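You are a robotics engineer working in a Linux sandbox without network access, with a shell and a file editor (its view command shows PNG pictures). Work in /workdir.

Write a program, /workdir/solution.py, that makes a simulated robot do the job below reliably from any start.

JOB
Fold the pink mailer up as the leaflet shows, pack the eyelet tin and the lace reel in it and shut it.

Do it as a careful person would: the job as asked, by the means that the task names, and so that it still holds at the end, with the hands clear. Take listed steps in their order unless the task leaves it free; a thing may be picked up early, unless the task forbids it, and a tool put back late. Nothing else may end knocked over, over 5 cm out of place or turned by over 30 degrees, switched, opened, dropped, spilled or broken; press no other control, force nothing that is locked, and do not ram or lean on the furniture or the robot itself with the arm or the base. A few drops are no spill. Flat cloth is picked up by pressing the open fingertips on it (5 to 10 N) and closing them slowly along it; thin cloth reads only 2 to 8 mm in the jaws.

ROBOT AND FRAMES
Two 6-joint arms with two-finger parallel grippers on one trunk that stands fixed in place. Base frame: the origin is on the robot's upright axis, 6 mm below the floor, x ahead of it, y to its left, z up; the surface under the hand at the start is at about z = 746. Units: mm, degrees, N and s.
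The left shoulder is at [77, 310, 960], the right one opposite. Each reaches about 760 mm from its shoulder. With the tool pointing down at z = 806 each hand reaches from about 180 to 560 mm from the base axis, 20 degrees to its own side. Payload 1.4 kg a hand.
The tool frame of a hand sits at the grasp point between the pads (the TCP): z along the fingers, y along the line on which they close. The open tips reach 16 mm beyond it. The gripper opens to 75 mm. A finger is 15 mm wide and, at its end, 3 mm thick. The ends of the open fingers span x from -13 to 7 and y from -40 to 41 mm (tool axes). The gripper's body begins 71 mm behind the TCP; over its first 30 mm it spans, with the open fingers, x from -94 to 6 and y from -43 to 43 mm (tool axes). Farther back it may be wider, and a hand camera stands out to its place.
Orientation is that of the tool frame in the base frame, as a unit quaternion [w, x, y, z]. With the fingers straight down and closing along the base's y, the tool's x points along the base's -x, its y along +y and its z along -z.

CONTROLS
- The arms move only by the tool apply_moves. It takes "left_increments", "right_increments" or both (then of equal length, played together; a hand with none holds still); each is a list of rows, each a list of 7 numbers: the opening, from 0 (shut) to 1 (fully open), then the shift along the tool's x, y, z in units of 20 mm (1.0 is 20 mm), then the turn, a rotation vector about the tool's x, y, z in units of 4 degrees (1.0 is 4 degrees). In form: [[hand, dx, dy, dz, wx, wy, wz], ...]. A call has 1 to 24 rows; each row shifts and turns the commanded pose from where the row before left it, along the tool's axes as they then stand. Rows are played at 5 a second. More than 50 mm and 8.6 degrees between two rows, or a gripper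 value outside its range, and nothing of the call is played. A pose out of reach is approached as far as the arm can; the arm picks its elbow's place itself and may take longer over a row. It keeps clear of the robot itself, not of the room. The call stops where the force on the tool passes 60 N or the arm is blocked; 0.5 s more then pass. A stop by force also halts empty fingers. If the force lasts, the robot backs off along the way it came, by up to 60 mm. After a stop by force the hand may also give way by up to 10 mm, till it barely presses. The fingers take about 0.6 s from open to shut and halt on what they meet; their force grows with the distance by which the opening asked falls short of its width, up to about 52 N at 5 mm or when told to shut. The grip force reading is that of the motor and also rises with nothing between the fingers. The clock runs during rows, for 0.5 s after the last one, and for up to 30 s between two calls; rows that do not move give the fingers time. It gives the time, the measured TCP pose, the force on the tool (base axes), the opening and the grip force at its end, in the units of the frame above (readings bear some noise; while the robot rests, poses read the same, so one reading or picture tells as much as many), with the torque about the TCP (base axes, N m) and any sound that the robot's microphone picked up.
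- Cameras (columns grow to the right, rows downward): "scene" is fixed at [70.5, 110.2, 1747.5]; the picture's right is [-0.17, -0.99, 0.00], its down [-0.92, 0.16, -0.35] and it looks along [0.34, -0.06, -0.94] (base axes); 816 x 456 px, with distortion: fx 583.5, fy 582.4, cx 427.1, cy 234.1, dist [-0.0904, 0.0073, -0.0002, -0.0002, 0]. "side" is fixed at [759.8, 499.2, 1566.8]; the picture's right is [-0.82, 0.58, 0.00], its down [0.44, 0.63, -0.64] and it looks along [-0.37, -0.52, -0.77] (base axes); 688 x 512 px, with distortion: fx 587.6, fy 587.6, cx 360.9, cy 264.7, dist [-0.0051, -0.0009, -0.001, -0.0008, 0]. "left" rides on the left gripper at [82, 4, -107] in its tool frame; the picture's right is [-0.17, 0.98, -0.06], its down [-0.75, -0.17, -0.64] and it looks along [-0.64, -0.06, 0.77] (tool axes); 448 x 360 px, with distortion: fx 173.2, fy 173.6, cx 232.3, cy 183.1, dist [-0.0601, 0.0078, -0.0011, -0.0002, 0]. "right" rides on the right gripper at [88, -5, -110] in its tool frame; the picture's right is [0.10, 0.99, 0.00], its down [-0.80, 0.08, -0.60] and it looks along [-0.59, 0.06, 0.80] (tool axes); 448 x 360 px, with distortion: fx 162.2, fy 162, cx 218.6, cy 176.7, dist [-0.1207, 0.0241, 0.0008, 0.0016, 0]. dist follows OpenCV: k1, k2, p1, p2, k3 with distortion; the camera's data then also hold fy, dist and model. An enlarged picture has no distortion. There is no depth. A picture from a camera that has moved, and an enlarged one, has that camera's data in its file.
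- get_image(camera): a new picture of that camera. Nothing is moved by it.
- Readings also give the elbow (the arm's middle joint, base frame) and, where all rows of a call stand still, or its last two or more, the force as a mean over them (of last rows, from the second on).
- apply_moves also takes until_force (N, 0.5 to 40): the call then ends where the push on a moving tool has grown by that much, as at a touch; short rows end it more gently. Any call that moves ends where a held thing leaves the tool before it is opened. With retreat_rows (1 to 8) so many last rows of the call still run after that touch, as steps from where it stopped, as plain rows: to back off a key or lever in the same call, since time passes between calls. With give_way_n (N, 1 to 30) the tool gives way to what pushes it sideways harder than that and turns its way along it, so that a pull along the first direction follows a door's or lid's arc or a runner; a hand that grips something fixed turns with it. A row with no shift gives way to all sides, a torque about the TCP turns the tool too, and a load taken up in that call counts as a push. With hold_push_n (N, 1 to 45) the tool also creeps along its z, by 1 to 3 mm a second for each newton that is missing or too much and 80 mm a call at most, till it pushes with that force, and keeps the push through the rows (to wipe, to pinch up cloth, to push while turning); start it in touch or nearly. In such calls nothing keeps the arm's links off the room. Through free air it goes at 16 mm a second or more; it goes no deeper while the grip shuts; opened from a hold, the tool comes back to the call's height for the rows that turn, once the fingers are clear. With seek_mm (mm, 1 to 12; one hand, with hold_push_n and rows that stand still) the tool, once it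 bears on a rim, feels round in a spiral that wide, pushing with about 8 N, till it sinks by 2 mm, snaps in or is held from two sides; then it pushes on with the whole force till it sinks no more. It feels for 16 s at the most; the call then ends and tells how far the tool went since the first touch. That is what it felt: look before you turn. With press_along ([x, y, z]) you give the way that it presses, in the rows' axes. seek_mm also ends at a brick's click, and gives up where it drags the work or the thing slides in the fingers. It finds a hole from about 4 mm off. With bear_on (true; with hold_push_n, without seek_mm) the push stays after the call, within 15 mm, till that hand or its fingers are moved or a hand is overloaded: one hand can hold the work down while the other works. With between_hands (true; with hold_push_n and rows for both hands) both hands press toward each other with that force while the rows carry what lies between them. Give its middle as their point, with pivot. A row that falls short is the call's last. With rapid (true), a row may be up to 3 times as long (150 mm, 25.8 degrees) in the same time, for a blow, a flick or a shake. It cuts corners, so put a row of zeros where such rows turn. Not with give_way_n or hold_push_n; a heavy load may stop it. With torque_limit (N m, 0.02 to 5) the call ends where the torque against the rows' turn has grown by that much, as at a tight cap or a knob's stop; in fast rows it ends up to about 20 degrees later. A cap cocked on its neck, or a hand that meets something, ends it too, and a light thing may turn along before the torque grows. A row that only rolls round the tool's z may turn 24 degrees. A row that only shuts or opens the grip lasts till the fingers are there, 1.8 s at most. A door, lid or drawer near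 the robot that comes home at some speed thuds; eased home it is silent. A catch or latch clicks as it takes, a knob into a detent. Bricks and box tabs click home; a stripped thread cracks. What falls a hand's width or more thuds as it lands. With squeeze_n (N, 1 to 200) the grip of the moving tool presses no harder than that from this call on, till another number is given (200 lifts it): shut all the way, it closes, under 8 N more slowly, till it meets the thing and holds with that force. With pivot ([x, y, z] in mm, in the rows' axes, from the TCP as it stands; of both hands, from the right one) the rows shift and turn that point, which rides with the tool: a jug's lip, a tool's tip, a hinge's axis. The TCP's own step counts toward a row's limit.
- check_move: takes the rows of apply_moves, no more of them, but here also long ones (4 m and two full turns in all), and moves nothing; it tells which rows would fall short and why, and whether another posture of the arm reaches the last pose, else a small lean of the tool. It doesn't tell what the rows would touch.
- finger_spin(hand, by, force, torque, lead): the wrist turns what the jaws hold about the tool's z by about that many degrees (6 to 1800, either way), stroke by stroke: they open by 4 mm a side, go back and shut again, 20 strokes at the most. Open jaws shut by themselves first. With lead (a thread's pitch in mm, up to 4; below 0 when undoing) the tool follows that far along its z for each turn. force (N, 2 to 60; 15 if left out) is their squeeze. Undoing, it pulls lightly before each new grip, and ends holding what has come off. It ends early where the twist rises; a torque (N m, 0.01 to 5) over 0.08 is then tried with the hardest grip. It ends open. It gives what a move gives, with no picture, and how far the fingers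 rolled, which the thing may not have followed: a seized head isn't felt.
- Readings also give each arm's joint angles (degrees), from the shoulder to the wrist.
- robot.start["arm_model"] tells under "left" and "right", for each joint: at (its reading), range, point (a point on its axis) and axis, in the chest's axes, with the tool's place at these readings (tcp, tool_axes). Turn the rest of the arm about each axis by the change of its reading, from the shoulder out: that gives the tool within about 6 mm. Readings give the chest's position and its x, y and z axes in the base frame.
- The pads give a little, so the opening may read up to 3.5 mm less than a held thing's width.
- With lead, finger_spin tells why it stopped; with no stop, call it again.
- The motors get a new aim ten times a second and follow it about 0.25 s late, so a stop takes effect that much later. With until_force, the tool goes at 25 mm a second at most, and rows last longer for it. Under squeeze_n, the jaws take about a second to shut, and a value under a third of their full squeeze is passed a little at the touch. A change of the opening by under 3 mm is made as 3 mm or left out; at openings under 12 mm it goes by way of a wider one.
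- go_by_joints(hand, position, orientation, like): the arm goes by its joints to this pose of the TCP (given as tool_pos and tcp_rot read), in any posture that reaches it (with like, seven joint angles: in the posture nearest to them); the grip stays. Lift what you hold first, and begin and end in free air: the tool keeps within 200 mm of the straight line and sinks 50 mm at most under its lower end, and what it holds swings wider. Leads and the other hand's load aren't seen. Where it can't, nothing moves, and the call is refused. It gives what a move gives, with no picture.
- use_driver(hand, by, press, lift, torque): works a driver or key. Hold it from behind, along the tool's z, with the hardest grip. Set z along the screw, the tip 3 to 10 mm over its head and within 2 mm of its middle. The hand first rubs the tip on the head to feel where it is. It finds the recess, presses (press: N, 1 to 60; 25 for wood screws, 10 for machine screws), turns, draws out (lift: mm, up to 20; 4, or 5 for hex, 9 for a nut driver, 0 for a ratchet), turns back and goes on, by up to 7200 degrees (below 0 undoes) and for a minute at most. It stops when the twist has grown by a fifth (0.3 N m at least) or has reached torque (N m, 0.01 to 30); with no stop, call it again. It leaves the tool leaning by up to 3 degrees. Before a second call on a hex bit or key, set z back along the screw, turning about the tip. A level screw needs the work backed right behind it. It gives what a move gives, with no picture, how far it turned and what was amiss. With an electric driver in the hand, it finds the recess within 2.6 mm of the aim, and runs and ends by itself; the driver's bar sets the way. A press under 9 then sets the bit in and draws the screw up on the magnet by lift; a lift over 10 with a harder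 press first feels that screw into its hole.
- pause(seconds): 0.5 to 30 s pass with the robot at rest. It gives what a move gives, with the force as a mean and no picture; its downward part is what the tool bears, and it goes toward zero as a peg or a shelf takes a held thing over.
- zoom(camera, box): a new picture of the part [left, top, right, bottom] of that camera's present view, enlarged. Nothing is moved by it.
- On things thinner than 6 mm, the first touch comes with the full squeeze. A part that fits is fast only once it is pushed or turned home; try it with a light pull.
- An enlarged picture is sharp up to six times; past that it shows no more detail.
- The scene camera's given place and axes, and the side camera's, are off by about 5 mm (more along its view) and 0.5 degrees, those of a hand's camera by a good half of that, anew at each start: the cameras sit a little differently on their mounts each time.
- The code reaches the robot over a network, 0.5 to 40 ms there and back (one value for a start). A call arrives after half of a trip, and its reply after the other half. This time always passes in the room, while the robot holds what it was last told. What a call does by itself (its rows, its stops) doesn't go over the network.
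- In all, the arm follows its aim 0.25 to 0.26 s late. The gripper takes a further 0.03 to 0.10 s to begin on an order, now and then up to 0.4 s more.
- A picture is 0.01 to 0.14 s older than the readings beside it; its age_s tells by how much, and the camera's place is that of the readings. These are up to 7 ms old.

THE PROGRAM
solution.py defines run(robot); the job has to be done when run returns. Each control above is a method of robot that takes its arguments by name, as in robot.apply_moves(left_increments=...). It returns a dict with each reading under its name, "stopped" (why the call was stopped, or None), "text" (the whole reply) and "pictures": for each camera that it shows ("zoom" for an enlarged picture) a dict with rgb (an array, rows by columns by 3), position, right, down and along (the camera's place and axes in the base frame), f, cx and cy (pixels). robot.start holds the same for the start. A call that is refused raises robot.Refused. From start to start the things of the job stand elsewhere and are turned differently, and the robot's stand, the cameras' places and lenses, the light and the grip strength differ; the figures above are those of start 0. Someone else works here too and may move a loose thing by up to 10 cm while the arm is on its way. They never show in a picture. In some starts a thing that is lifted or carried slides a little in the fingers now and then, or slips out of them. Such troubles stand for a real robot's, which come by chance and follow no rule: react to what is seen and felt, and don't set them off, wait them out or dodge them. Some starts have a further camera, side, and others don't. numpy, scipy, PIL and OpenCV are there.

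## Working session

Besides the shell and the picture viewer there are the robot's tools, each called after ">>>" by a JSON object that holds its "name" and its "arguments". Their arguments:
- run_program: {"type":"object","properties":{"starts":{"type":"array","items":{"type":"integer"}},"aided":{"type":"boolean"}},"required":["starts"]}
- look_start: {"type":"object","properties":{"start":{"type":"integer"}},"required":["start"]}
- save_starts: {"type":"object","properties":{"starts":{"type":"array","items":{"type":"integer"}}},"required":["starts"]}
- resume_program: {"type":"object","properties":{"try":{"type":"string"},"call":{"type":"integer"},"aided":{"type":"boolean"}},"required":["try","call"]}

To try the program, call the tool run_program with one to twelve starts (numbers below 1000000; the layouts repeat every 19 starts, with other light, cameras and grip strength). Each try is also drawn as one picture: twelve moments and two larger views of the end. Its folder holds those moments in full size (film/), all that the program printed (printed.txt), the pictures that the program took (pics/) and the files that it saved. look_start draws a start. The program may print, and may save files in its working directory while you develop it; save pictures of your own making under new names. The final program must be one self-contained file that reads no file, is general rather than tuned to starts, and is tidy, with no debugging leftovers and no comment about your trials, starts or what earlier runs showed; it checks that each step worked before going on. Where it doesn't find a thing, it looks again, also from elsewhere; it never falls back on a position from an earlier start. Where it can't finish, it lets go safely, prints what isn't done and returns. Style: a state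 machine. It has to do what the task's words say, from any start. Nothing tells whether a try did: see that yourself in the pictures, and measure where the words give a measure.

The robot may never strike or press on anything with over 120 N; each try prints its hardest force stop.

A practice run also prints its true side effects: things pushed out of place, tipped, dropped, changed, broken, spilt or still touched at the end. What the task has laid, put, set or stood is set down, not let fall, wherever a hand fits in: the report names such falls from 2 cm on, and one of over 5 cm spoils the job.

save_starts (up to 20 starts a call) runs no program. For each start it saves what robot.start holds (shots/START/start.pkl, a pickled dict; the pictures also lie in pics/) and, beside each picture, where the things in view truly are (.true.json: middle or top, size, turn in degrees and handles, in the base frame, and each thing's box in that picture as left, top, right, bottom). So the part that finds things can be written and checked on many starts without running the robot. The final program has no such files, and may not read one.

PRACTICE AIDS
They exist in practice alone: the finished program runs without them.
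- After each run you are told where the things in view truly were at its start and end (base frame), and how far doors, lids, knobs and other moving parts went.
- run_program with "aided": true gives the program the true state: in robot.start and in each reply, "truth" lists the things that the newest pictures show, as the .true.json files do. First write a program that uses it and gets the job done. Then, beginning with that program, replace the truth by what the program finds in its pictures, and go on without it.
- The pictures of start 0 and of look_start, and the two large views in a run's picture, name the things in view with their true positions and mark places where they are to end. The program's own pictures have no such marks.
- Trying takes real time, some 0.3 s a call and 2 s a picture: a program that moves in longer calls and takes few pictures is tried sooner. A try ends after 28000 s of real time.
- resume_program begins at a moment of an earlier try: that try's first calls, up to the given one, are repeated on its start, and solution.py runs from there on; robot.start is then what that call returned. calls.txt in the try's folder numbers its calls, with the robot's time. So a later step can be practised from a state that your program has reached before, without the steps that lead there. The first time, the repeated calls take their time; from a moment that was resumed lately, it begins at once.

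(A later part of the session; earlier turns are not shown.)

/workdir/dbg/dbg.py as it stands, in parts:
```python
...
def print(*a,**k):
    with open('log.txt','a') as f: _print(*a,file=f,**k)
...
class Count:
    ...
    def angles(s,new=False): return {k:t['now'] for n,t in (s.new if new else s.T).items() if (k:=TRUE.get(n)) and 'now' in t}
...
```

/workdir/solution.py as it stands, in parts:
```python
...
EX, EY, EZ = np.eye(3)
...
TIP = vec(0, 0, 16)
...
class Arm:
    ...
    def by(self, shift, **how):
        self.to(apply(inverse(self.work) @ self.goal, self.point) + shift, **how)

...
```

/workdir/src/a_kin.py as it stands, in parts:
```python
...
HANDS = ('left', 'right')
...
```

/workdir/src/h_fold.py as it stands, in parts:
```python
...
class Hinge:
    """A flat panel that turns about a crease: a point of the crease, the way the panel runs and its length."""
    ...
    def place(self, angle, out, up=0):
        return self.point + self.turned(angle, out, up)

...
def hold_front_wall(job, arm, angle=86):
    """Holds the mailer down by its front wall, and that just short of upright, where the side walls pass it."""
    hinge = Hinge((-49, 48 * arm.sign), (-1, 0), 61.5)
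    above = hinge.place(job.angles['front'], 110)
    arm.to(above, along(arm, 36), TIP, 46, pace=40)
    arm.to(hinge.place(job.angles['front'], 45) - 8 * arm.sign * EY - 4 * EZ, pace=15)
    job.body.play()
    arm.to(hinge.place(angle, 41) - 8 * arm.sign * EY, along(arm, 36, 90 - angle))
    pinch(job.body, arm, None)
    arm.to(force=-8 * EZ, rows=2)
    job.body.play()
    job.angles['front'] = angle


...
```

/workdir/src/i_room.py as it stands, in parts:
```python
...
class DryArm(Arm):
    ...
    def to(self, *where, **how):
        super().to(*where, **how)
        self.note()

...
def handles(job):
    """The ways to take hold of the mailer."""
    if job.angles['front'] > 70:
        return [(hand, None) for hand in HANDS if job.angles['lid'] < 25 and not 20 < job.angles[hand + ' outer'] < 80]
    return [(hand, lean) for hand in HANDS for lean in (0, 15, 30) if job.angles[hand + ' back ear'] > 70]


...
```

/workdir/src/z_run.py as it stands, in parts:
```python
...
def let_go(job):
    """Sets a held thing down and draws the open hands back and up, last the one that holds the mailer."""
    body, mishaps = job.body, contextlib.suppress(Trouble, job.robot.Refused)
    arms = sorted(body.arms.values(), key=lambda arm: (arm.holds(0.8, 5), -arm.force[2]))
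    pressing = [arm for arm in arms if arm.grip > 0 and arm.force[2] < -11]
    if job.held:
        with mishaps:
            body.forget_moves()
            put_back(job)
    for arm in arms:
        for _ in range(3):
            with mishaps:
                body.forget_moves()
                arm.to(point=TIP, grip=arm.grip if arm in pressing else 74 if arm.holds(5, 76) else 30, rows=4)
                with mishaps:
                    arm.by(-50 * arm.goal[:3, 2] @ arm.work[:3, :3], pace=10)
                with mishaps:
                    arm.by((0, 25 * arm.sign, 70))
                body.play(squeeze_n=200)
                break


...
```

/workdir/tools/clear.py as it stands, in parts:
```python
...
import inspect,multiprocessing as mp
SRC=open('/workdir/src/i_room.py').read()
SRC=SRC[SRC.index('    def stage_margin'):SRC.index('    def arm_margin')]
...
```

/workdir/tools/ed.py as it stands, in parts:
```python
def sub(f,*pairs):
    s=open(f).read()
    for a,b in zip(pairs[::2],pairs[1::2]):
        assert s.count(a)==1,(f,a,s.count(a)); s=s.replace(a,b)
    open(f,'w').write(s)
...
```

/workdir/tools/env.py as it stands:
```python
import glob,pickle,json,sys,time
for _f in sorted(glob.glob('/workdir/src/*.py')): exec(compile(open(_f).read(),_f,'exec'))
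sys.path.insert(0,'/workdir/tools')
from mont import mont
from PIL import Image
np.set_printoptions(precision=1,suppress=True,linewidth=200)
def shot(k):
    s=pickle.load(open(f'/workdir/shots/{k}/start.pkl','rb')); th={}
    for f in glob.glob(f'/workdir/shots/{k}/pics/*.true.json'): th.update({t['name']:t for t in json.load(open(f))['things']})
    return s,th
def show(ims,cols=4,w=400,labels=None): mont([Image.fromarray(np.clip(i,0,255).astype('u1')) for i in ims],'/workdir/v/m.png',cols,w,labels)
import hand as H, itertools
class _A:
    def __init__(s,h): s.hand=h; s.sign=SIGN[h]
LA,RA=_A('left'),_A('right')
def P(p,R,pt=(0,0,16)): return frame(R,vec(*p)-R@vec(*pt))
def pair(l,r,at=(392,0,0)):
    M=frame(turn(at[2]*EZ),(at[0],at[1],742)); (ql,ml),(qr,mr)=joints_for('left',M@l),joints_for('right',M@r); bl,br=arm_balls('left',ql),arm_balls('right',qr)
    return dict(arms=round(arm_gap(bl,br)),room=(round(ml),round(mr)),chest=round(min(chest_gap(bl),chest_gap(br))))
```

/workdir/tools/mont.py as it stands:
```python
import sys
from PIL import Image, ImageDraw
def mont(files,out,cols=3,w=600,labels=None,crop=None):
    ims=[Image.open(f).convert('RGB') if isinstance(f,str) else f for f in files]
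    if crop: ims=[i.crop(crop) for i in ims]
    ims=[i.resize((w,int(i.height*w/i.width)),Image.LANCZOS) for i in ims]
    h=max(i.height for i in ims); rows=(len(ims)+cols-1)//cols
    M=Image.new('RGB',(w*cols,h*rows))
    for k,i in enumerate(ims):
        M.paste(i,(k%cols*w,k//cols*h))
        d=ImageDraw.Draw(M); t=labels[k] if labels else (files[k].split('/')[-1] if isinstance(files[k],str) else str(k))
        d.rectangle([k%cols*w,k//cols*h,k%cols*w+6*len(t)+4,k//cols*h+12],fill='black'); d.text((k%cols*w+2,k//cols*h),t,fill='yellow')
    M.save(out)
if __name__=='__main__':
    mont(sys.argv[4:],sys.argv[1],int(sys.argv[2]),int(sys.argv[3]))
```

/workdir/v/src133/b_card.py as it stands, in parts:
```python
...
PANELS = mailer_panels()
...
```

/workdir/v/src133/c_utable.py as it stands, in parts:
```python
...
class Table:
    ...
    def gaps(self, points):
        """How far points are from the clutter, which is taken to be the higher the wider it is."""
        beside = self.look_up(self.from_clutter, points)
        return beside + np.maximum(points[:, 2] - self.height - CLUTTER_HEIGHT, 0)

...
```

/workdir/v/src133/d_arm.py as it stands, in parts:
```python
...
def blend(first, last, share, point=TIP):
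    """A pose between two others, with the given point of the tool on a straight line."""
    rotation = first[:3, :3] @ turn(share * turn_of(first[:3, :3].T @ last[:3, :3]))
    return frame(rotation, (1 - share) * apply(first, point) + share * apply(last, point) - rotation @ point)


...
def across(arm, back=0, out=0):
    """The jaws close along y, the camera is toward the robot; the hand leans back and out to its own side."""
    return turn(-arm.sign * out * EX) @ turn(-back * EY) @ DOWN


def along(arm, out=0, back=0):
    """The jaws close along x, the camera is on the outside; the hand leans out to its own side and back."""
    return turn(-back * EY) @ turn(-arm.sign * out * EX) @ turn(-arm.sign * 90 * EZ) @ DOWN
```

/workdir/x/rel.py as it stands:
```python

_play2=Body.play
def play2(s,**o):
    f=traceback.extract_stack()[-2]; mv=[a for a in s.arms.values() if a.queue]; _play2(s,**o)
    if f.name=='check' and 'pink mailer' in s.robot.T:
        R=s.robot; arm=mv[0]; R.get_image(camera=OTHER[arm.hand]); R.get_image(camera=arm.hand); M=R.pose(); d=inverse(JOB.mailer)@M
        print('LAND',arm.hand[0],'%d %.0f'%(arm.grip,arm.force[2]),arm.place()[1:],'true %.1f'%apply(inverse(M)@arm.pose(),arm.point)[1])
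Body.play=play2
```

```bash
cd /workdir; cat > tools/t24.py <<'E'
exec(open('/workdir/tools/env.py').read())
base={'front':90,'back':90,**{f'{h} {p}':90 for h in HANDS for p in ('outer','top','inner','front ear','back ear')},'left wing':92,'right wing':96}
def path(stops):
    for (a,g),(b,h) in zip(stops,stops[1:]):
        yield [(blend(a,b,t),round((g+(h-g)*min(1,3*t))/3)*3) for t in np.linspace(0,1,16)]
for lid,flap in ((0,50),(0,68),(10,68),(16,65),(24,70)):
  for back in (0,12,20):
    A={**dict.fromkeys(PANELS,0),**base,'lid':lid,'flap':flap}
    stops=[(P((30,230,130),across(LA,0,50)),74)]+[(P((-70,150,120),along(LA,36,back)),46)]*(back>0)+[(P((-49-back/2,48,110-2*back),along(LA,36,back)),46),(P((-49,40,41),along(LA,36,back/3)),46),(P((-52,40,41),along(LA,36,4)),0)]
    print(lid,flap,back,[{k:round(min(H.gaps(p,g,A,tip=17).get(k,99) for p,g in seg)) for k in ('flap','left wing')} for seg in path(stops)])
E
python3 tools/t24.py | sed "s/'flap': //g; s/'left wing': //g"
```

```text
0 50 0 [{5, 7}, {9, -1}, {99, -1}]
0 50 12 [{99, 99}, {99, 99}, {99, 3}, {99, 3}]
0 50 20 [{99, 99}, {99, 99}, {99, 6}, {99, 6}]
0 68 0 [{0, 7}, {0, -1}, {5, -1}]
0 68 12 [{99, 99}, {99, 99}, {99, 3}, {99, 3}]
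0 68 20 [{99, 99}, {99, 99}, {99, 6}, {99, 6}]
10 68 0 [{-1, 0}, {-1, -1}, {-1, -1}]
10 68 12 [{99, 99}, {7, 99}, {-1, -1}, {0, -1}]
10 68 20 [{99, 99}, {99, 99}, {0, -1}, {0, -1}]
16 65 0 [{-1, -1}, {-1, -1}, {-1, -1}]
16 65 12 [{99, 99}, {-1, 8}, {-1, -1}, {-1, -1}]
16 65 20 [{99, 99}, {12, 99}, {-1, -1}, {-1, -1}]
24 70 0 [{-1, 0}, {-1, -1}, {-1, -1}]
24 70 12 [{99, 99}, {-1, 1}, {-1, -1}, {-1, -1}]
24 70 20 [{99, 99}, {-1, 9}, {-1, -1}, {-1, -1}]
```

```bash
cd /workdir && python3 - <<'E'
s=open('tools/t24.py').read()
a=s.index('for lid,flap'); open('tools/t24.py','w').write(s[:a]+'''for lid,flap in ((0,50),(0,68),(6,68)):
  for back,x in ((12,-49),(12,-61),(16,-65)):
    A={**dict.fromkeys(PANELS,0),**base,'lid':lid,'flap':flap}
    stops=[(P((30,230,130),across(LA,0,50)),74),(P((x,48,110),along(LA,36,back)),46),(P((-49,40,41),along(LA,36,back/3)),46-back),(P((-52,40,41),along(LA,36,4)),0)]
    print(lid,flap,back,x,[[round(min(H.gaps(p,g,A,tip=17).get(k,99) for p,g in seg)) for k in ('flap','left wing')] for seg in path(stops)])
''')
E
python3 tools/t24.py
```

```text
0 50 12 -49 [[99, 10], [99, 9], [99, 9]]
0 50 12 -61 [[99, 99], [99, 9], [99, 9]]
0 50 16 -65 [[99, 99], [99, 11], [99, 11]]
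0 68 12 -49 [[99, 10], [99, 9], [99, 9]]
0 68 12 -61 [[99, 99], [99, 9], [99, 9]]
0 68 16 -65 [[99, 99], [99, 11], [99, 11]]
6 68 12 -49 [[4, 6], [2, 2], [2, 2]]
6 68 12 -61 [[99, 99], [2, 2], [2, 2]]
6 68 16 -65 [[99, 99], [5, 4], [5, 4]]
```

```bash
cd /workdir && python3 - <<'E'
exec(open('tools/ed.py').read())
sub('src/h_fold.py','''where the side walls pass it."""
    hinge = Hinge((-49, 48 * arm.sign), (-1, 0), 61.5)
    above = hinge.place(job.angles['front'], 110)
    arm.to(above, along(arm, 36), TIP, 46, pace=40)
    arm.to(hinge.place(job.angles['front'], 45) - 8 * arm.sign * EY - 4 * EZ, pace=15)
''','''where the side walls pass it.

    The hand comes leaning back where the creased tuck flap hangs over the tray.
    """
    hinge, back = Hinge((-49, 48 * arm.sign), (-1, 0), 61.5), 12 * (job.angles['flap'] > 25)
    arm.to(hinge.place(job.angles['front'], 110) - back * EX, along(arm, 36, back), TIP, 46 - back, pace=40)
    arm.to(hinge.place(job.angles['front'], 45) - 8 * arm.sign * EY - 4 * EZ, along(arm, 36, back / 3), pace=15)
''')
sub('src/i_room.py',"""        return [(hand, None) for hand in HANDS if job.angles['lid'] < 25 and not 20 < job.angles[hand + ' outer'] < 80]
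""","""        open_above = job.angles['lid'] + job.angles['flap'] / 5 < 25
        return [(hand, None) for hand in HANDS if open_above and not 20 < job.angles[hand + ' outer'] < 80]
""")
sub('src/z_run.py',"""                    arm.by(-50 * arm.goal""","""                    arm.by(14 * (arm in pressing) * EZ, pace=5)
                    arm.by(-50 * arm.goal""")
E
diff -r v/src133 src | grep -c '^[<>]'; Q=1 N=3 sh mk.sh "" ""; N=0 sh mk.sh "" "" x/rel.py
```

```text
63
end
left: [] 
mock time 802
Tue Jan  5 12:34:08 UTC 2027
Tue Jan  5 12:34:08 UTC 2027
```

>>> {"name": "run_program", "arguments": {"starts": [252,253,254,255,256,257,258,259,260,261,262,263], "aided": true}}

```text
start 252: the program ran to its end; ended at 1090 s after 532 calls; force stops 0; side effects: none; picture: runs/141_start252/film.png
truly, at the start (base frame, mm): pink mailer middle [234.0, 114.0, 734.0], turned -90.0 degrees; eyelet tin middle [370.0, 318.0, 741.0], turned -57.0 degrees; pink mailer inside top [238.0, 114.0, 736.0], turned -90.0 degrees; lace reel middle [479.0, 22.0, 741.0], turned 160.0 degrees; book page middle [255.0, 405.0, 746.0], turned -77.0 degrees; pink mailer left inner wall middle [233.0, 290.0, 734.0], turned to -0.0 degrees (shut 90.0, open 0.0); yellow baby t-shirt middle [372.0, -384.0, 754.0], its own corners (two of the hem, then the upper outer ends) [[325.0, -472.0, 734.0], [372.0, -450.0, 755.0], [477.0, -446.0, 736.0], [319.0, -299.0, 734.0]], the middle of its top edge [462.0, -398.0, 741.0], 26% lying open; board rest middle [215.0, 396.0, 738.0], turned -77.0 degrees; book page middle [175.0, 387.0, 746.0], turned -77.0 degrees; pink mailer left wall top middle [233.0, 257.0, 734.0], turned to -0.0 degrees (shut 90.0, open 0.0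); thumb nut middle [332.0, 436.0, 738.0], turned 47.0 degrees; rose button middle [376.0, 397.0, 740.0], turned 149.0 degrees; pink mailer left outer wall middle [233.0, 223.0, 734.0], turned to -0.0 degrees (shut 90.0, open 0.0); pink mailer left back ear middle [311.0, 211.0, 734.0], turned to 0.0 degrees (shut 90.0, open 0.0); pink mailer left front ear middle [155.0, 210.0, 734.0], turned to -0.0 degrees (shut 90.0, open 0.0); spacer strip middle [153.0, 465.0, 735.0], turned 8.0 degrees
truly, at the end (base frame, mm): pink mailer middle [370.0, -37.0, 734.0], turned -91.0 degrees; eyelet tin middle [367.0, -7.0, 744.0], turned -2.0 degrees; yellow baby t-shirt middle [372.0, -384.0, 754.0], its own corners (two of the hem, then the upper outer ends) [[325.0, -472.0, 734.0], [372.0, -449.0, 754.0], [478.0, -446.0, 736.0], [319.0, -299.0, 734.0]], the middle of its top edge [462.0, -398.0, 741.0], 26% lying open; pink mailer right wall top middle [369.0, -113.0, 795.0], turned to 89.0 degrees (shut 90.0, open 0.0); pink mailer left wall top middle [371.0, 38.0, 795.0], turned to 88.7 degrees (shut 90.0, open 0.0); pink mailer right outer wall middle [368.0, -116.0, 765.0], turned to 89.5 degrees (shut 90.0, open 0.0); pink mailer right inner wall middle [369.0, -109.0, 766.0], turned to 90.4 degrees (shut 90.0, open 0.0); pink mailer left outer wall middle [371.0, 41.0, 765.0], turned to 89.6 degrees (shut 90.0, open 0.0); pink mailer left back ear middle [398.0, 37.0, 763.0], turned to 89.9 degrees (shut 90.0, open 0.0); pink mailer right lid wing middle [370.0, -101.0, 771.0], turned to 98.7 degrees (shut 90.0, open 0.0); pink mailer left inner wall middle [371.0, 34.0, 766.0], turned to 90.6 degrees (shut 90.0, open 0.0); pink mailer left lid wing middle [373.0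, 27.0, 771.0], turned to 95.2 degrees (shut 90.0, open 0.0); mailer leaflet middle [618.0, 255.0, 865.0], turned -76.0 degrees; pink mailer left front ear middle [343.0, 38.0, 764.0], turned to 89.8 degrees (shut 90.0, open 0.0); rose button middle [376.0, 397.0, 740.0], turned 149.0 degrees; pink mailer lid middle [370.0, -38.0, 793.0], turned to 91.5 degrees (shut 90.0, open 0.0)
truly, parts that move: pink mailer left inner wall turns from 90 (shut) to 0 (open) degrees: -0 at the start, -0 to 109 on the way, 90.6 at the end; pink mailer left wall top turns from 90 (shut) to 0 (open) degrees: -0 at the start, -0 to 92.6 on the way, 88.7 at the end; pink mailer left outer wall turns from 90 (shut) to 0 (open) degrees: -0 at the start, -0 to 91.2 on the way, 89.6 at the end; pink mailer left back ear turns from 90 (shut) to 0 (open) degrees: 0 at the start, 0 to 172 on the way, 89.9 at the end; pink mailer left front ear turns from 90 (shut) to 0 (open) degrees: -0 at the start, -14.9 to 172 on the way, 89.8 at the end; pink mailer left lid wing turns from 90 (shut) to 0 (open) degrees: 0 at the start, -0.1 to 163.2 on the way, 95.2 at the end; pink mailer back wall turns from 90 (shut) to 0 (open) degrees: -0 at the start, -0 to 91.3 on the way, 91.2 at the end; pink mailer lid turns from 90 (shut) to 0 (open) degrees: -0 at the start, -6.1 to 91.5 on the way, 91.5 at the end
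left: [] front=89 back=91 lid=92 flap=88 lfe=90 lbe=90 lw=95 lo=90 lt=89 li=91 rfe=90 rbe=90 rw=99 ro=90 rt=89 ri=90

start 253: the program ran to its end; ended at 1140 s after 571 calls; force stops 0; side effects: none; picture: runs/141_start253/film.png
truly, at the start (base frame, mm): pink mailer middle [429.0, 142.0, 742.0], turned -77.0 degrees; eyelet tin middle [597.0, 7.0, 749.0], turned 24.0 degrees; pink mailer inside top [433.0, 143.0, 743.0], turned -77.0 degrees; lace reel middle [538.0, 385.0, 750.0], turned 135.0 degrees; spacer strip middle [264.0, 632.0, 751.0], turned 13.0 degrees; spacer strip middle [252.0, 566.0, 749.0], turned 37.0 degrees; board rest middle [275.0, 635.0, 745.0], turned 24.0 degrees; spacer strip middle [244.0, 673.0, 751.0], turned 6.0 degrees; spacer strip middle [285.0, 539.0, 751.0], turned 12.0 degrees; spacer strip middle [244.0, 724.0, 751.0], turned 13.0 degrees; book page middle [319.0, 449.0, 754.0], turned -77.0 degrees; book back board middle [406.0, 664.0, 762.0], turned -77.0 degrees; board rest middle [364.0, 460.0, 746.0], turned -77.0 degrees; book page middle [410.0, 470.0, 754.0], turned -77.0 degrees; thumb nut middle [490.0, 566.0, 746.0], turned 119.0 degrees; book page middle [286.0, 856.0, 754.0], turned -94.0 degrees
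truly, at the end (base frame, mm): pink mailer middle [391.0, -35.0, 742.0], turned -96.0 degrees; eyelet tin middle [386.0, -61.0, 752.0], turned 3.0 degrees; pink mailer inside top [395.0, -36.0, 743.0], turned -96.0 degrees; lace reel middle [401.0, -11.0, 753.0], turned 112.0 degrees; yellow baby t-shirt middle [530.0, -304.0, 762.0], its own corners (two of the hem, then the upper outer ends) [[508.0, -402.0, 742.0], [551.0, -365.0, 763.0], [652.0, -333.0, 745.0], [458.0, -237.0, 742.0]], the middle of its top edge [624.0, -293.0, 748.0], 26% lying open; pink mailer right wall top middle [383.0, -110.0, 803.0], turned to 81.0 degrees (shut 90.0, open 0.0); pink mailer left wall top middle [399.0, 39.0, 803.0], turned to 91.0 degrees (shut 90.0, open 0.0); pink mailer right back ear middle [410.0, -113.0, 770.0], turned to 89.4 degrees (shut 90.0, open 0.0); pink mailer right outer wall middle [383.0, -113.0, 773.0], turned to 89.6 degrees (shut 90.0, open 0.0); pink mailer right inner wall middle [384.0, -106.0, 774.0], turned to 98.2 degrees (shut 90.0, open 0.0); pink mailer left outer wall middle [399.0, 43.0, 773.0], turned to 89.6 degrees (shut 90.0, open 0.0); pink mailer right lid wing middle [386.0, -99.0, 779.0], turned to 97.2 degrees (shut 90.0, open 0.0); pink mailer left back ear middle [426.0, 36.0, 770.0], turned to 90.0 degrees (shut 90.0, open 0.0); pink mailer left inner wall middle [399.0, 36.0, 773.0], turned to 88.3 degrees (shut 90.0, open 0.0); pink mailer left front ear middle [371.0, 42.0, 771.0], turned to 90.0 degrees (shut 90.0, open 0.0); pink mailer right front ear middle [356.0, -107.0, 771.0], turned to 89.4 degrees (shut 90.0, open 0.0)
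truly, parts that move: pink mailer left inner wall turns from 90 (shut) to 0 (open) degrees: -0 at the start, -0 to 109.2 on the way, 88.3 at the end; pink mailer left wall top turns from 90 (shut) to 0 (open) degrees: -0 at the start, -0 to 91.9 on the way, 91 at the end; pink mailer left front ear turns from 90 (shut) to 0 (open) degrees: -0 at the start, -13.8 to 172 on the way, 90 at the end; pink mailer left outer wall turns from 90 (shut) to 0 (open) degrees: -0 at the start, -0 to 91.8 on the way, 89.6 at the end; pink mailer left back ear turns from 90 (shut) to 0 (open) degrees: 0 at the start, 0 to 172 on the way, 90 at the end; pink mailer left lid wing turns from 90 (shut) to 0 (open) degrees: 0 at the start, -0.7 to 165.4 on the way, 97.7 at the end; pink mailer back wall turns from 90 (shut) to 0 (open) degrees: -0 at the start, -0 to 91.3 on the way, 91.2 at the end; pink mailer lid turns from 90 (shut) to 0 (open) degrees: -0 at the start, -2.9 to 91.5 on the way, 91.5 at the end
left: [] front=89 back=91 lid=92 flap=88 lfe=90 lbe=90 lw=98 lo=90 lt=91 li=88 rfe=89 rbe=89 rw=97 ro=90 rt=81 ri=98

start 254: the program ran to its end; ended at 1188 s after 533 calls; force stops 0; side effects: none; picture: runs/141_start254/film.png
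truly, at the start (base frame, mm): pink mailer middle [268.0, -76.0, 735.0], turned -128.0 degrees; eyelet tin middle [466.0, 153.0, 742.0], turned 123.0 degrees; pink mailer inside top [271.0, -79.0, 736.0], turned -128.0 degrees; lace reel middle [230.0, -335.0, 742.0], turned -101.0 degrees; pink mailer left front ear middle [266.0, 48.0, 735.0], turned to -0.0 degrees (shut 90.0, open 0.0); pink mailer left outer wall middle [335.0, 9.0, 735.0], turned to -0.0 degrees (shut 90.0, open 0.0); pink mailer left wall top middle [356.0, 36.0, 735.0], turned to -0.0 degrees (shut 90.0, open 0.0); pink mailer front wall middle [206.0, -27.0, 735.0], turned to 0.0 degrees (shut 90.0, open 0.0); pink mailer left inner wall middle [377.0, 62.0, 735.0], turned to -0.0 degrees (shut 90.0, open 0.0); pink mailer left back ear middle [389.0, -49.0, 735.0], turned to 0.0 degrees (shut 90.0, open 0.0); pink mailer back wall middle [330.0, -126.0, 735.0], turned to -0.0 degrees (shut 90.0, open 0.0); pink mailer right front ear middle [147.0, -104.0, 735.0], turned to -0.0 degrees (shut 90.0, open 0.0); pink mailer right lid wing middle [336.0, -244.0, 735.0], turned to 0.0 degrees (shut 90.0, open 0.0); pink mailer right back ear middle [269.0, -200.0, 735.0], turned to 0.0 degrees (shut 90.0, open 0.0); pink mailer right outer wall middle [200.0, -162.0, 735.0], turned to -0.0 degrees (shut 90.0, open 0.0); pink mailer left lid wing middle [446.0, -103.0, 735.0], turned to 0.0 degrees (shut 90.0, open 0.0)
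truly, at the end (base frame, mm): pink mailer middle [373.0, -24.0, 735.0], turned -89.0 degrees; eyelet tin middle [381.0, 6.0, 745.0], turned 179.0 degrees; pink mailer inside top [377.0, -24.0, 736.0], turned -89.0 degrees; lace reel middle [379.0, -52.0, 745.0], turned -84.0 degrees; book page middle [387.0, 262.0, 747.0], turned -98.0 degrees; board rest middle [340.0, 269.0, 738.0], turned -98.0 degrees; thumb nut middle [516.0, 239.0, 739.0], turned 58.0 degrees; book page middle [294.0, 276.0, 747.0], turned -98.0 degrees; pink mailer right wall top middle [374.0, -100.0, 796.0], turned to 88.6 degrees (shut 90.0, open 0.0); pink mailer left wall top middle [371.0, 51.0, 795.0], turned to 94.1 degrees (shut 90.0, open 0.0); thumb nut middle [437.0, 349.0, 739.0], turned 22.0 degrees; pink mailer right outer wall middle [375.0, -103.0, 765.0], turned to 89.5 degrees (shut 90.0, open 0.0); pink mailer left outer wall middle [371.0, 54.0, 765.0], turned to 89.6 degrees (shut 90.0, open 0.0); pink mailer left back ear middle [398.0, 51.0, 763.0], turned to 90.1 degrees (shut 90.0, open 0.0); pink mailer right inner wall middle [374.0, -96.0, 766.0], turned to 90.7 degrees (shut 90.0, open 0.0); pink mailer left inner wall middle [372.0, 47.0, 766.0], turned to 85.2 degrees (shut 90.0, open 0.0)
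truly, parts that move: pink mailer left front ear turns from 90 (shut) to 0 (open) degrees: -0 at the start, -14.2 to 172 on the way, 90 at the end; pink mailer left outer wall turns from 90 (shut) to 0 (open) degrees: -0 at the start, -0 to 90.8 on the way, 89.6 at the end; pink mailer left wall top turns from 90 (shut) to 0 (open) degrees: -0 at the start, -0 to 95.1 on the way, 94.1 at the end; pink mailer front wall turns from 90 (shut) to 0 (open) degrees: 0 at the start, 0 to 141.7 on the way, 89.2 at the end; pink mailer left inner wall turns from 90 (shut) to 0 (open) degrees: -0 at the start, -0 to 109.5 on the way, 85.2 at the end; pink mailer left back ear turns from 90 (shut) to 0 (open) degrees: 0 at the start, 0 to 172 on the way, 90.1 at the end; pink mailer back wall turns from 90 (shut) to 0 (open) degrees: -0 at the start, -0 to 92.1 on the way, 91.3 at the end; pink mailer right front ear turns from 90 (shut) to 0 (open) degrees: -0 at the start, -14.2 to 172 on the way, 89.4 at the end
left: [] front=89 back=91 lid=92 flap=88 lfe=90 lbe=90 lw=97 lo=90 lt=94 li=85 rfe=89 rbe=89 rw=98 ro=90 rt=89 ri=91

start 255: the program ran to its end; ended at 1212 s after 571 calls; force stops 0; side effects: none; picture: runs/141_start255/film.png
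truly, at the start (base frame, mm): pink mailer middle [369.0, 134.0, 740.0], turned -69.0 degrees; eyelet tin middle [570.0, 6.0, 746.0], turned -132.0 degrees; pink mailer inside top [373.0, 136.0, 741.0], turned -69.0 degrees; lace reel middle [415.0, 370.0, 747.0], turned 105.0 degrees; pink mailer left inner wall middle [307.0, 299.0, 740.0], turned to -0.0 degrees (shut 90.0, open 0.0); pink mailer left wall top middle [319.0, 268.0, 740.0], turned to -0.0 degrees (shut 90.0, open 0.0); pink mailer left back ear middle [408.0, 252.0, 740.0], turned to 0.0 degrees (shut 90.0, open 0.0); pink mailer left outer wall middle [331.0, 236.0, 740.0], turned to -0.0 degrees (shut 90.0, open 0.0); yellow baby t-shirt middle [484.0, -269.0, 760.0], its own corners (two of the hem, then the upper outer ends) [[443.0, -360.0, 740.0], [488.0, -335.0, 760.0], [593.0, -325.0, 741.0], [426.0, -188.0, 739.0]], the middle of its top edge [575.0, -278.0, 747.0], 26% lying open; book page middle [341.0, 503.0, 751.0], turned -77.0 degrees; thumb nut middle [430.0, 479.0, 744.0], turned 132.0 degrees; board rest middle [295.0, 492.0, 743.0], turned -77.0 degrees; pink mailer left lid wing middle [485.0, 273.0, 740.0], turned to 0.0 degrees (shut 90.0, open 0.0); book page middle [248.0, 481.0, 751.0], turned -77.0 degrees; pink mailer left front ear middle [262.0, 197.0, 740.0], turned to -0.0 degrees (shut 90.0, open 0.0); rose button middle [477.0, 518.0, 746.0], turned 123.0 degrees
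truly, at the end (base frame, mm): pink mailer middle [389.0, -31.0, 740.0], turned -91.0 degrees; eyelet tin middle [387.0, -4.0, 749.0], turned 179.0 degrees; lace reel middle [384.0, -62.0, 750.0], turned 92.0 degrees; yellow baby t-shirt middle [484.0, -269.0, 759.0], its own corners (two of the hem, then the upper outer ends) [[443.0, -360.0, 740.0], [488.0, -334.0, 757.0], [593.0, -325.0, 740.0], [425.0, -191.0, 739.0]], the middle of its top edge [574.0, -278.0, 746.0], 26% lying open; pink mailer left wall top middle [391.0, 44.0, 801.0], turned to 93.1 degrees (shut 90.0, open 0.0); pink mailer right wall top middle [387.0, -107.0, 801.0], turned to 87.0 degrees (shut 90.0, open 0.0); pink mailer left outer wall middle [391.0, 47.0, 771.0], turned to 89.6 degrees (shut 90.0, open 0.0); pink mailer left back ear middle [418.0, 43.0, 768.0], turned to 90.0 degrees (shut 90.0, open 0.0); pink mailer right outer wall middle [387.0, -110.0, 771.0], turned to 89.6 degrees (shut 90.0, open 0.0); pink mailer right back ear middle [414.0, -107.0, 768.0], turned to 89.4 degrees (shut 90.0, open 0.0); pink mailer left inner wall middle [391.0, 40.0, 771.0], turned to 86.2 degrees (shut 90.0, open 0.0); pink mailer left lid wing middle [393.0, 33.0, 777.0], turned to 95.8 degrees (shut 90.0, open 0.0); pink mailer left front ear middle [363.0, 44.0, 769.0], turned to 90.0 degrees (shut 90.0, open 0.0); pink mailer right inner wall middle [387.0, -103.0, 772.0], turned to 92.3 degrees (shut 90.0, open 0.0); pink mailer right lid wing middle [389.0, -96.0, 777.0], turned to 94.9 degrees (shut 90.0, open 0.0); pink mailer lid middle [390.0, -31.0, 799.0], turned to 91.5 degrees (shut 90.0, open 0.0)
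truly, parts that move: pink mailer left inner wall turns from 90 (shut) to 0 (open) degrees: -0 at the start, -0 to 109.5 on the way, 86.2 at the end; pink mailer left wall top turns from 90 (shut) to 0 (open) degrees: -0 at the start, -0 to 93.2 on the way, 93.1 at the end; pink mailer left back ear turns from 90 (shut) to 0 (open) degrees: 0 at the start, 0 to 172 on the way, 90 at the end; pink mailer left outer wall turns from 90 (shut) to 0 (open) degrees: -0 at the start, -0 to 91.1 on the way, 89.6 at the end; pink mailer left lid wing turns from 90 (shut) to 0 (open) degrees: 0 at the start, -1.3 to 167.9 on the way, 95.8 at the end; pink mailer left front ear turns from 90 (shut) to 0 (open) degrees: -0 at the start, -9.9 to 172 on the way, 90 at the end; pink mailer back wall turns from 90 (shut) to 0 (open) degrees: -0 at the start, -0 to 91.3 on the way, 91.2 at the end; pink mailer lid turns from 90 (shut) to 0 (open) degrees: -0 at the start, -5.4 to 91.5 on the way, 91.5 at the end
left: [] front=89 back=91 lid=92 flap=88 lfe=90 lbe=90 lw=96 lo=90 lt=93 li=86 rfe=89 rbe=89 rw=95 ro=90 rt=87 ri=92

start 256: the program ran to its end; ended at 1123 s after 545 calls; force stops 0; side effects: none; picture: runs/141_start256/film.png
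truly, at the start (base frame, mm): pink mailer middle [330.0, -178.0, 737.0], turned -107.0 degrees; eyelet tin middle [513.0, -26.0, 744.0], turned 96.0 degrees; pink mailer inside top [334.0, -179.0, 739.0], turned -107.0 degrees; lace reel middle [499.0, -405.0, 745.0], turned -115.0 degrees; board rest middle [364.0, 350.0, 741.0], turned -30.0 degrees; spacer strip middle [400.0, 349.0, 746.0], turned -11.0 degrees; spacer strip middle [409.0, 410.0, 747.0], turned 0.0 degrees; spacer strip middle [402.0, 312.0, 744.0], turned -24.0 degrees; spacer strip middle [418.0, 438.0, 747.0], turned -11.0 degrees; spacer strip middle [427.0, 482.0, 738.0], turned -11.0 degrees; book page middle [415.0, 206.0, 749.0], turned -120.0 degrees; pink mailer right outer wall middle [298.0, -282.0, 737.0], turned to -0.0 degrees (shut 90.0, open 0.0); pink mailer right wall top middle [288.0, -315.0, 737.0], turned to -0.0 degrees (shut 90.0, open 0.0); pink mailer right front ear middle [227.0, -247.0, 737.0], turned to -0.0 degrees (shut 90.0, open 0.0); pink mailer right inner wall middle [278.0, -346.0, 737.0], turned to -0.0 degrees (shut 90.0, open 0.0); pink mailer right back ear middle [376.0, -293.0, 737.0], turned to 0.0 degrees (shut 90.0, open 0.0)
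truly, at the end (base frame, mm): pink mailer middle [359.0, -8.0, 737.0], turned -90.0 degrees; eyelet tin middle [362.0, -38.0, 747.0], turned 1.0 degrees; pink mailer inside top [363.0, -8.0, 739.0], turned -90.0 degrees; lace reel middle [362.0, 19.0, 748.0], turned -102.0 degrees; book page middle [415.0, 206.0, 749.0], turned -120.0 degrees; spacer strip middle [402.0, 312.0, 744.0], turned -24.0 degrees; board rest middle [453.0, 184.0, 741.0], turned -120.0 degrees; spacer strip middle [400.0, 349.0, 746.0], turned -11.0 degrees; book page middle [490.0, 163.0, 749.0], turned -120.0 degrees; board rest middle [364.0, 350.0, 741.0], turned -30.0 degrees; pink mailer left wall top middle [359.0, 67.0, 798.0], turned to 94.8 degrees (shut 90.0, open 0.0); pink mailer right wall top middle [360.0, -83.0, 799.0], turned to 87.2 degrees (shut 90.0, open 0.0); pink mailer left outer wall middle [359.0, 71.0, 768.0], turned to 89.6 degrees (shut 90.0, open 0.0); pink mailer left back ear middle [386.0, 67.0, 766.0], turned to 89.4 degrees (shut 90.0, open 0.0); pink mailer right outer wall middle [360.0, -86.0, 768.0], turned to 89.5 degrees (shut 90.0, open 0.0); pink mailer left inner wall middle [359.0, 64.0, 768.0], turned to 84.5 degrees (shut 90.0, open 0.0)
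truly, parts that move: pink mailer right outer wall turns from 90 (shut) to 0 (open) degrees: -0 at the start, -0 to 90.6 on the way, 89.5 at the end; pink mailer right wall top turns from 90 (shut) to 0 (open) degrees: -0 at the start, -0 to 98.8 on the way, 87.2 at the end; pink mailer right front ear turns from 90 (shut) to 0 (open) degrees: -0 at the start, -18.2 to 172 on the way, 89.4 at the end; pink mailer right inner wall turns from 90 (shut) to 0 (open) degrees: -0 at the start, -0 to 109.5 on the way, 92.1 at the end; pink mailer right back ear turns from 90 (shut) to 0 (open) degrees: 0 at the start, 0 to 172 on the way, 89.4 at the end; pink mailer left inner wall turns from 90 (shut) to 0 (open) degrees: -0 at the start, -0 to 108.3 on the way, 84.5 at the end; pink mailer left wall top turns from 90 (shut) to 0 (open) degrees: -0 at the start, -0 to 94.9 on the way, 94.8 at the end; pink mailer left outer wall turns from 90 (shut) to 0 (open) degrees: -0 at the start, -0 to 91.4 on the way, 89.6 at the end
left: [] front=89 back=91 lid=92 flap=88 lfe=89 lbe=89 lw=96 lo=90 lt=95 li=84 rfe=89 rbe=89 rw=95 ro=90 rt=87 ri=92

start 257: the program ran to its end; ended at 1185 s after 603 calls; force stops 0; side effects: none; picture: runs/141_start257/film.png
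truly, at the start (base frame, mm): pink mailer middle [471.0, 31.0, 738.0], turned -86.0 degrees; eyelet tin middle [659.0, 292.0, 745.0], turned 55.0 degrees; pink mailer inside top [475.0, 32.0, 739.0], turned -86.0 degrees; lace reel middle [635.0, -157.0, 745.0], turned -143.0 degrees; yellow baby t-shirt middle [428.0, -422.0, 758.0], its own corners (two of the hem, then the upper outer ends) [[366.0, -499.0, 738.0], [416.0, -486.0, 758.0], [520.0, -504.0, 739.0], [393.0, -329.0, 737.0]], the middle of its top edge [514.0, -453.0, 744.0], 26% lying open; spacer strip middle [346.0, 470.0, 748.0], turned -34.0 degrees; spacer strip middle [349.0, 516.0, 748.0], turned -32.0 degrees; board rest middle [360.0, 540.0, 741.0], turned -22.0 degrees; spacer strip middle [389.0, 612.0, 748.0], turned -14.0 degrees; spacer strip middle [423.0, 558.0, 745.0], turned -12.0 degrees; book page middle [385.0, 337.0, 749.0], turned -119.0 degrees; spacer strip middle [387.0, 650.0, 748.0], turned -1.0 degrees; board rest middle [423.0, 315.0, 741.0], turned -119.0 degrees; book page middle [461.0, 293.0, 749.0], turned -119.0 degrees; book back board middle [529.0, 551.0, 759.0], turned -91.0 degrees; book page middle [412.0, 744.0, 750.0], turned -91.0 degrees
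truly, at the end (base frame, mm): pink mailer middle [398.0, -30.0, 738.0], turned -93.0 degrees; eyelet tin middle [401.0, 1.0, 748.0], turned -7.0 degrees; pink mailer inside top [402.0, -31.0, 739.0], turned -93.0 degrees; lace reel middle [397.0, -56.0, 748.0], turned -158.0 degrees; book page middle [461.0, 293.0, 749.0], turned -119.0 degrees; board rest middle [423.0, 315.0, 741.0], turned -119.0 degrees; pink mailer right wall top middle [393.0, -106.0, 799.0], turned to 86.9 degrees (shut 90.0, open 0.0); book page middle [385.0, 337.0, 749.0], turned -119.0 degrees; pink mailer left wall top middle [402.0, 45.0, 799.0], turned to 91.3 degrees (shut 90.0, open 0.0); pink mailer right outer wall middle [393.0, -109.0, 769.0], turned to 89.6 degrees (shut 90.0, open 0.0); pink mailer right back ear middle [420.0, -107.0, 766.0], turned to 89.5 degrees (shut 90.0, open 0.0); yellow baby t-shirt middle [428.0, -422.0, 758.0], its own corners (two of the hem, then the upper outer ends) [[366.0, -499.0, 738.0], [416.0, -486.0, 758.0], [520.0, -504.0, 739.0], [393.0, -329.0, 737.0]], the middle of its top edge [514.0, -453.0, 744.0], 26% lying open; pink mailer right inner wall middle [393.0, -102.0, 770.0], turned to 92.4 degrees (shut 90.0, open 0.0); pink mailer left outer wall middle [402.0, 48.0, 769.0], turned to 89.6 degrees (shut 90.0, open 0.0); pink mailer right lid wing middle [395.0, -94.0, 775.0], turned to 98.4 degrees (shut 90.0, open 0.0); pink mailer right front ear middle [365.0, -104.0, 767.0], turned to 89.5 degrees (shut 90.0, open 0.0)
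truly, parts that move: pink mailer left inner wall turns from 90 (shut) to 0 (open) degrees: -0 at the start, -0 to 109.7 on the way, 88 at the end; pink mailer left wall top turns from 90 (shut) to 0 (open) degrees: -0 at the start, -0.1 to 95.9 on the way, 91.3 at the end; pink mailer left outer wall turns from 90 (shut) to 0 (open) degrees: -0 at the start, -0 to 91.1 on the way, 89.6 at the end; pink mailer left back ear turns from 90 (shut) to 0 (open) degrees: 0 at the start, 0 to 172 on the way, 90 at the end; pink mailer left front ear turns from 90 (shut) to 0 (open) degrees: -0 at the start, -13.3 to 172 on the way, 90 at the end; pink mailer left lid wing turns from 90 (shut) to 0 (open) degrees: 0 at the start, -1.2 to 169.9 on the way, 100.2 at the end; pink mailer back wall turns from 90 (shut) to 0 (open) degrees: -0 at the start, -0 to 91.3 on the way, 91.1 at the end; pink mailer lid turns from 90 (shut) to 0 (open) degrees: -0 at the start, -5.2 to 91.5 on the way, 91.5 at the end
left: [] front=89 back=91 lid=92 flap=88 lfe=90 lbe=90 lw=100 lo=90 lt=91 li=88 rfe=90 rbe=90 rw=98 ro=90 rt=87 ri=92

start 258: the program ran to its end; ended at 1108 s after 540 calls; force stops 0; side effects: none; picture: runs/141_start258/film.png
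truly, at the start (base frame, mm): pink mailer middle [421.0, -40.0, 744.0], turned -103.0 degrees; eyelet tin middle [500.0, -251.0, 751.0], turned -171.0 degrees; pink mailer inside top [425.0, -40.0, 745.0], turned -103.0 degrees; lace reel middle [665.0, 130.0, 751.0], turned 99.0 degrees; spacer strip middle [392.0, 459.0, 753.0], turned -36.0 degrees; yellow baby t-shirt middle [326.0, -475.0, 763.0], its own corners (two of the hem, then the upper outer ends) [[252.0, -542.0, 744.0], [304.0, -537.0, 764.0], [404.0, -570.0, 745.0], [306.0, -378.0, 743.0]], the middle of its top edge [406.0, -519.0, 750.0], 26% lying open; spacer strip middle [396.0, 511.0, 751.0], turned -46.0 degrees; spacer strip middle [416.0, 408.0, 751.0], turned -10.0 degrees; book page middle [410.0, 295.0, 755.0], turned -111.0 degrees; board rest middle [452.0, 503.0, 747.0], turned -43.0 degrees; spacer strip middle [440.0, 541.0, 752.0], turned -10.0 degrees; spacer strip middle [448.0, 585.0, 749.0], turned -10.0 degrees; board rest middle [449.0, 280.0, 747.0], turned -111.0 degrees; book page middle [489.0, 265.0, 755.0], turned -111.0 degrees; book back board middle [575.0, 470.0, 764.0], turned -100.0 degrees; book page middle [461.0, 702.0, 756.0], turned -108.0 degrees
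truly, at the end (base frame, mm): pink mailer middle [383.0, -41.0, 744.0], turned -94.0 degrees; eyelet tin middle [381.0, -71.0, 754.0], turned 176.0 degrees; pink mailer inside top [387.0, -41.0, 745.0], turned -94.0 degrees; lace reel middle [389.0, -15.0, 754.0], turned 108.0 degrees; book page middle [410.0, 295.0, 755.0], turned -111.0 degrees; book page middle [489.0, 265.0, 755.0], turned -111.0 degrees; board rest middle [449.0, 280.0, 747.0], turned -111.0 degrees; pink mailer left wall top middle [388.0, 34.0, 805.0], turned to 86.7 degrees (shut 90.0, open 0.0); pink mailer right wall top middle [377.0, -116.0, 805.0], turned to 88.0 degrees (shut 90.0, open 0.0); pink mailer left outer wall middle [389.0, 37.0, 774.0], turned to 89.6 degrees (shut 90.0, open 0.0); pink mailer right back ear middle [404.0, -118.0, 772.0], turned to 89.6 degrees (shut 90.0, open 0.0); pink mailer right outer wall middle [377.0, -119.0, 774.0], turned to 89.6 degrees (shut 90.0, open 0.0); pink mailer left back ear middle [415.0, 32.0, 772.0], turned to 90.1 degrees (shut 90.0, open 0.0); pink mailer left inner wall middle [388.0, 30.0, 775.0], turned to 92.6 degrees (shut 90.0, open 0.0); pink mailer left front ear middle [360.0, 36.0, 773.0], turned to 90.0 degrees (shut 90.0, open 0.0); pink mailer left lid wing middle [389.0, 23.0, 780.0], turned to 96.8 degrees (shut 90.0, open 0.0)
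truly, parts that move: pink mailer right inner wall turns from 90 (shut) to 0 (open) degrees: -0 at the start, -0 to 109.9 on the way, 91.3 at the end; pink mailer right wall top turns from 90 (shut) to 0 (open) degrees: -0 at the start, -0 to 98.9 on the way, 88 at the end; pink mailer left inner wall turns from 90 (shut) to 0 (open) degrees: -0 at the start, -0 to 109.2 on the way, 92.6 at the end; pink mailer left wall top turns from 90 (shut) to 0 (open) degrees: -0 at the start, -0 to 93 on the way, 86.7 at the end; pink mailer left outer wall turns from 90 (shut) to 0 (open) degrees: -0 at the start, -0 to 91.1 on the way, 89.6 at the end; pink mailer left back ear turns from 90 (shut) to 0 (open) degrees: 0 at the start, 0 to 172 on the way, 90.1 at the end; pink mailer left front ear turns from 90 (shut) to 0 (open) degrees: -0 at the start, -16.1 to 172 on the way, 90 at the end; pink mailer left lid wing turns from 90 (shut) to 0 (open) degrees: 0 at the start, 0 to 164 on the way, 96.8 at the end
left: [] front=89 back=91 lid=92 flap=88 lfe=90 lbe=90 lw=97 lo=90 lt=87 li=93 rfe=90 rbe=90 rw=98 ro=90 rt=88 ri=91

start 259: the program ran to its end; ended at 1024 s after 478 calls; force stops 0; side effects: none; picture: runs/141_start259/film.png
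truly, at the start (base frame, mm): pink mailer middle [338.0, -62.0, 732.0], turned -134.0 degrees; eyelet tin middle [591.0, 62.0, 738.0], turned 179.0 degrees; pink mailer inside top [341.0, -65.0, 733.0], turned -134.0 degrees; lace reel middle [296.0, -293.0, 740.0], turned -140.0 degrees; spacer strip middle [371.0, 462.0, 739.0], turned 16.0 degrees; spacer strip middle [423.0, 499.0, 743.0], turned -15.0 degrees; spacer strip middle [399.0, 409.0, 739.0], turned -16.0 degrees; board rest middle [416.0, 516.0, 736.0], turned 18.0 degrees; spacer strip middle [406.0, 566.0, 743.0], turned -47.0 degrees; spacer strip middle [387.0, 364.0, 732.0], turned -15.0 degrees; book back board middle [551.0, 417.0, 753.0], turned -105.0 degrees; book page middle [379.0, 266.0, 744.0], turned -105.0 degrees; pink mailer right outer wall middle [263.0, -141.0, 732.0], turned to -0.0 degrees (shut 90.0, open 0.0); pink mailer right wall top middle [239.0, -165.0, 732.0], turned to -0.0 degrees (shut 90.0, open 0.0); pink mailer right back ear middle [328.0, -185.0, 732.0], turned to 0.0 degrees (shut 90.0, open 0.0); board rest middle [421.0, 255.0, 735.0], turned -105.0 degrees
truly, at the end (base frame, mm): pink mailer middle [363.0, -48.0, 732.0], turned -90.0 degrees; eyelet tin middle [354.0, -16.0, 741.0], turned -173.0 degrees; pink mailer inside top [367.0, -48.0, 733.0], turned -90.0 degrees; lace reel middle [361.0, -74.0, 743.0], turned 170.0 degrees; book page middle [379.0, 266.0, 744.0], turned -105.0 degrees; book page middle [462.0, 244.0, 744.0], turned -105.0 degrees; board rest middle [421.0, 255.0, 735.0], turned -105.0 degrees; pink mailer right wall top middle [364.0, -123.0, 793.0], turned to 86.9 degrees (shut 90.0, open 0.0); pink mailer left wall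 top middle [363.0, 27.0, 793.0], turned to 94.8 degrees (shut 90.0, open 0.0); pink mailer right outer wall middle [364.0, -126.0, 763.0], turned to 89.5 degrees (shut 90.0, open 0.0); pink mailer right back ear middle [391.0, -123.0, 760.0], turned to 89.4 degrees (shut 90.0, open 0.0); pink mailer right inner wall middle [364.0, -119.0, 764.0], turned to 92.4 degrees (shut 90.0, open 0.0); pink mailer left outer wall middle [362.0, 31.0, 763.0], turned to 89.6 degrees (shut 90.0, open 0.0); thumb nut middle [552.0, 201.0, 736.0], turned 52.0 degrees; pink mailer left back ear middle [390.0, 27.0, 760.0], turned to 89.4 degrees (shut 90.0, open 0.0); pink mailer right lid wing middle [365.0, -113.0, 769.0], turned to 95.7 degrees (shut 90.0, open 0.0)
truly, parts that move: pink mailer right outer wall turns from 90 (shut) to 0 (open) degrees: -0 at the start, -0 to 90.7 on the way, 89.5 at the end; pink mailer right wall top turns from 90 (shut) to 0 (open) degrees: -0 at the start, -0 to 98.8 on the way, 86.9 at the end; pink mailer right back ear turns from 90 (shut) to 0 (open) degrees: 0 at the start, 0 to 172 on the way, 89.4 at the end; pink mailer right inner wall turns from 90 (shut) to 0 (open) degrees: -0 at the start, -0 to 110.1 on the way, 92.4 at the end; pink mailer right lid wing turns from 90 (shut) to 0 (open) degrees: 0 at the start, -0.3 to 165.5 on the way, 95.7 at the end; pink mailer left inner wall turns from 90 (shut) to 0 (open) degrees: -0 at the start, -0 to 109.2 on the way, 84.5 at the end; pink mailer left wall top turns from 90 (shut) to 0 (open) degrees: -0 at the start, -0 to 95.7 on the way, 94.8 at the end; pink mailer left outer wall turns from 90 (shut) to 0 (open) degrees: -0 at the start, -0 to 91.5 on the way, 89.6 at the end
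left: [] front=89 back=91 lid=92 flap=88 lfe=89 lbe=89 lw=100 lo=90 lt=95 li=84 rfe=89 rbe=89 rw=96 ro=90 rt=87 ri=92

start 260: the program ran to its end; ended at 1149 s after 560 calls; force stops 0; side effects: none; picture: runs/141_start260/film.png
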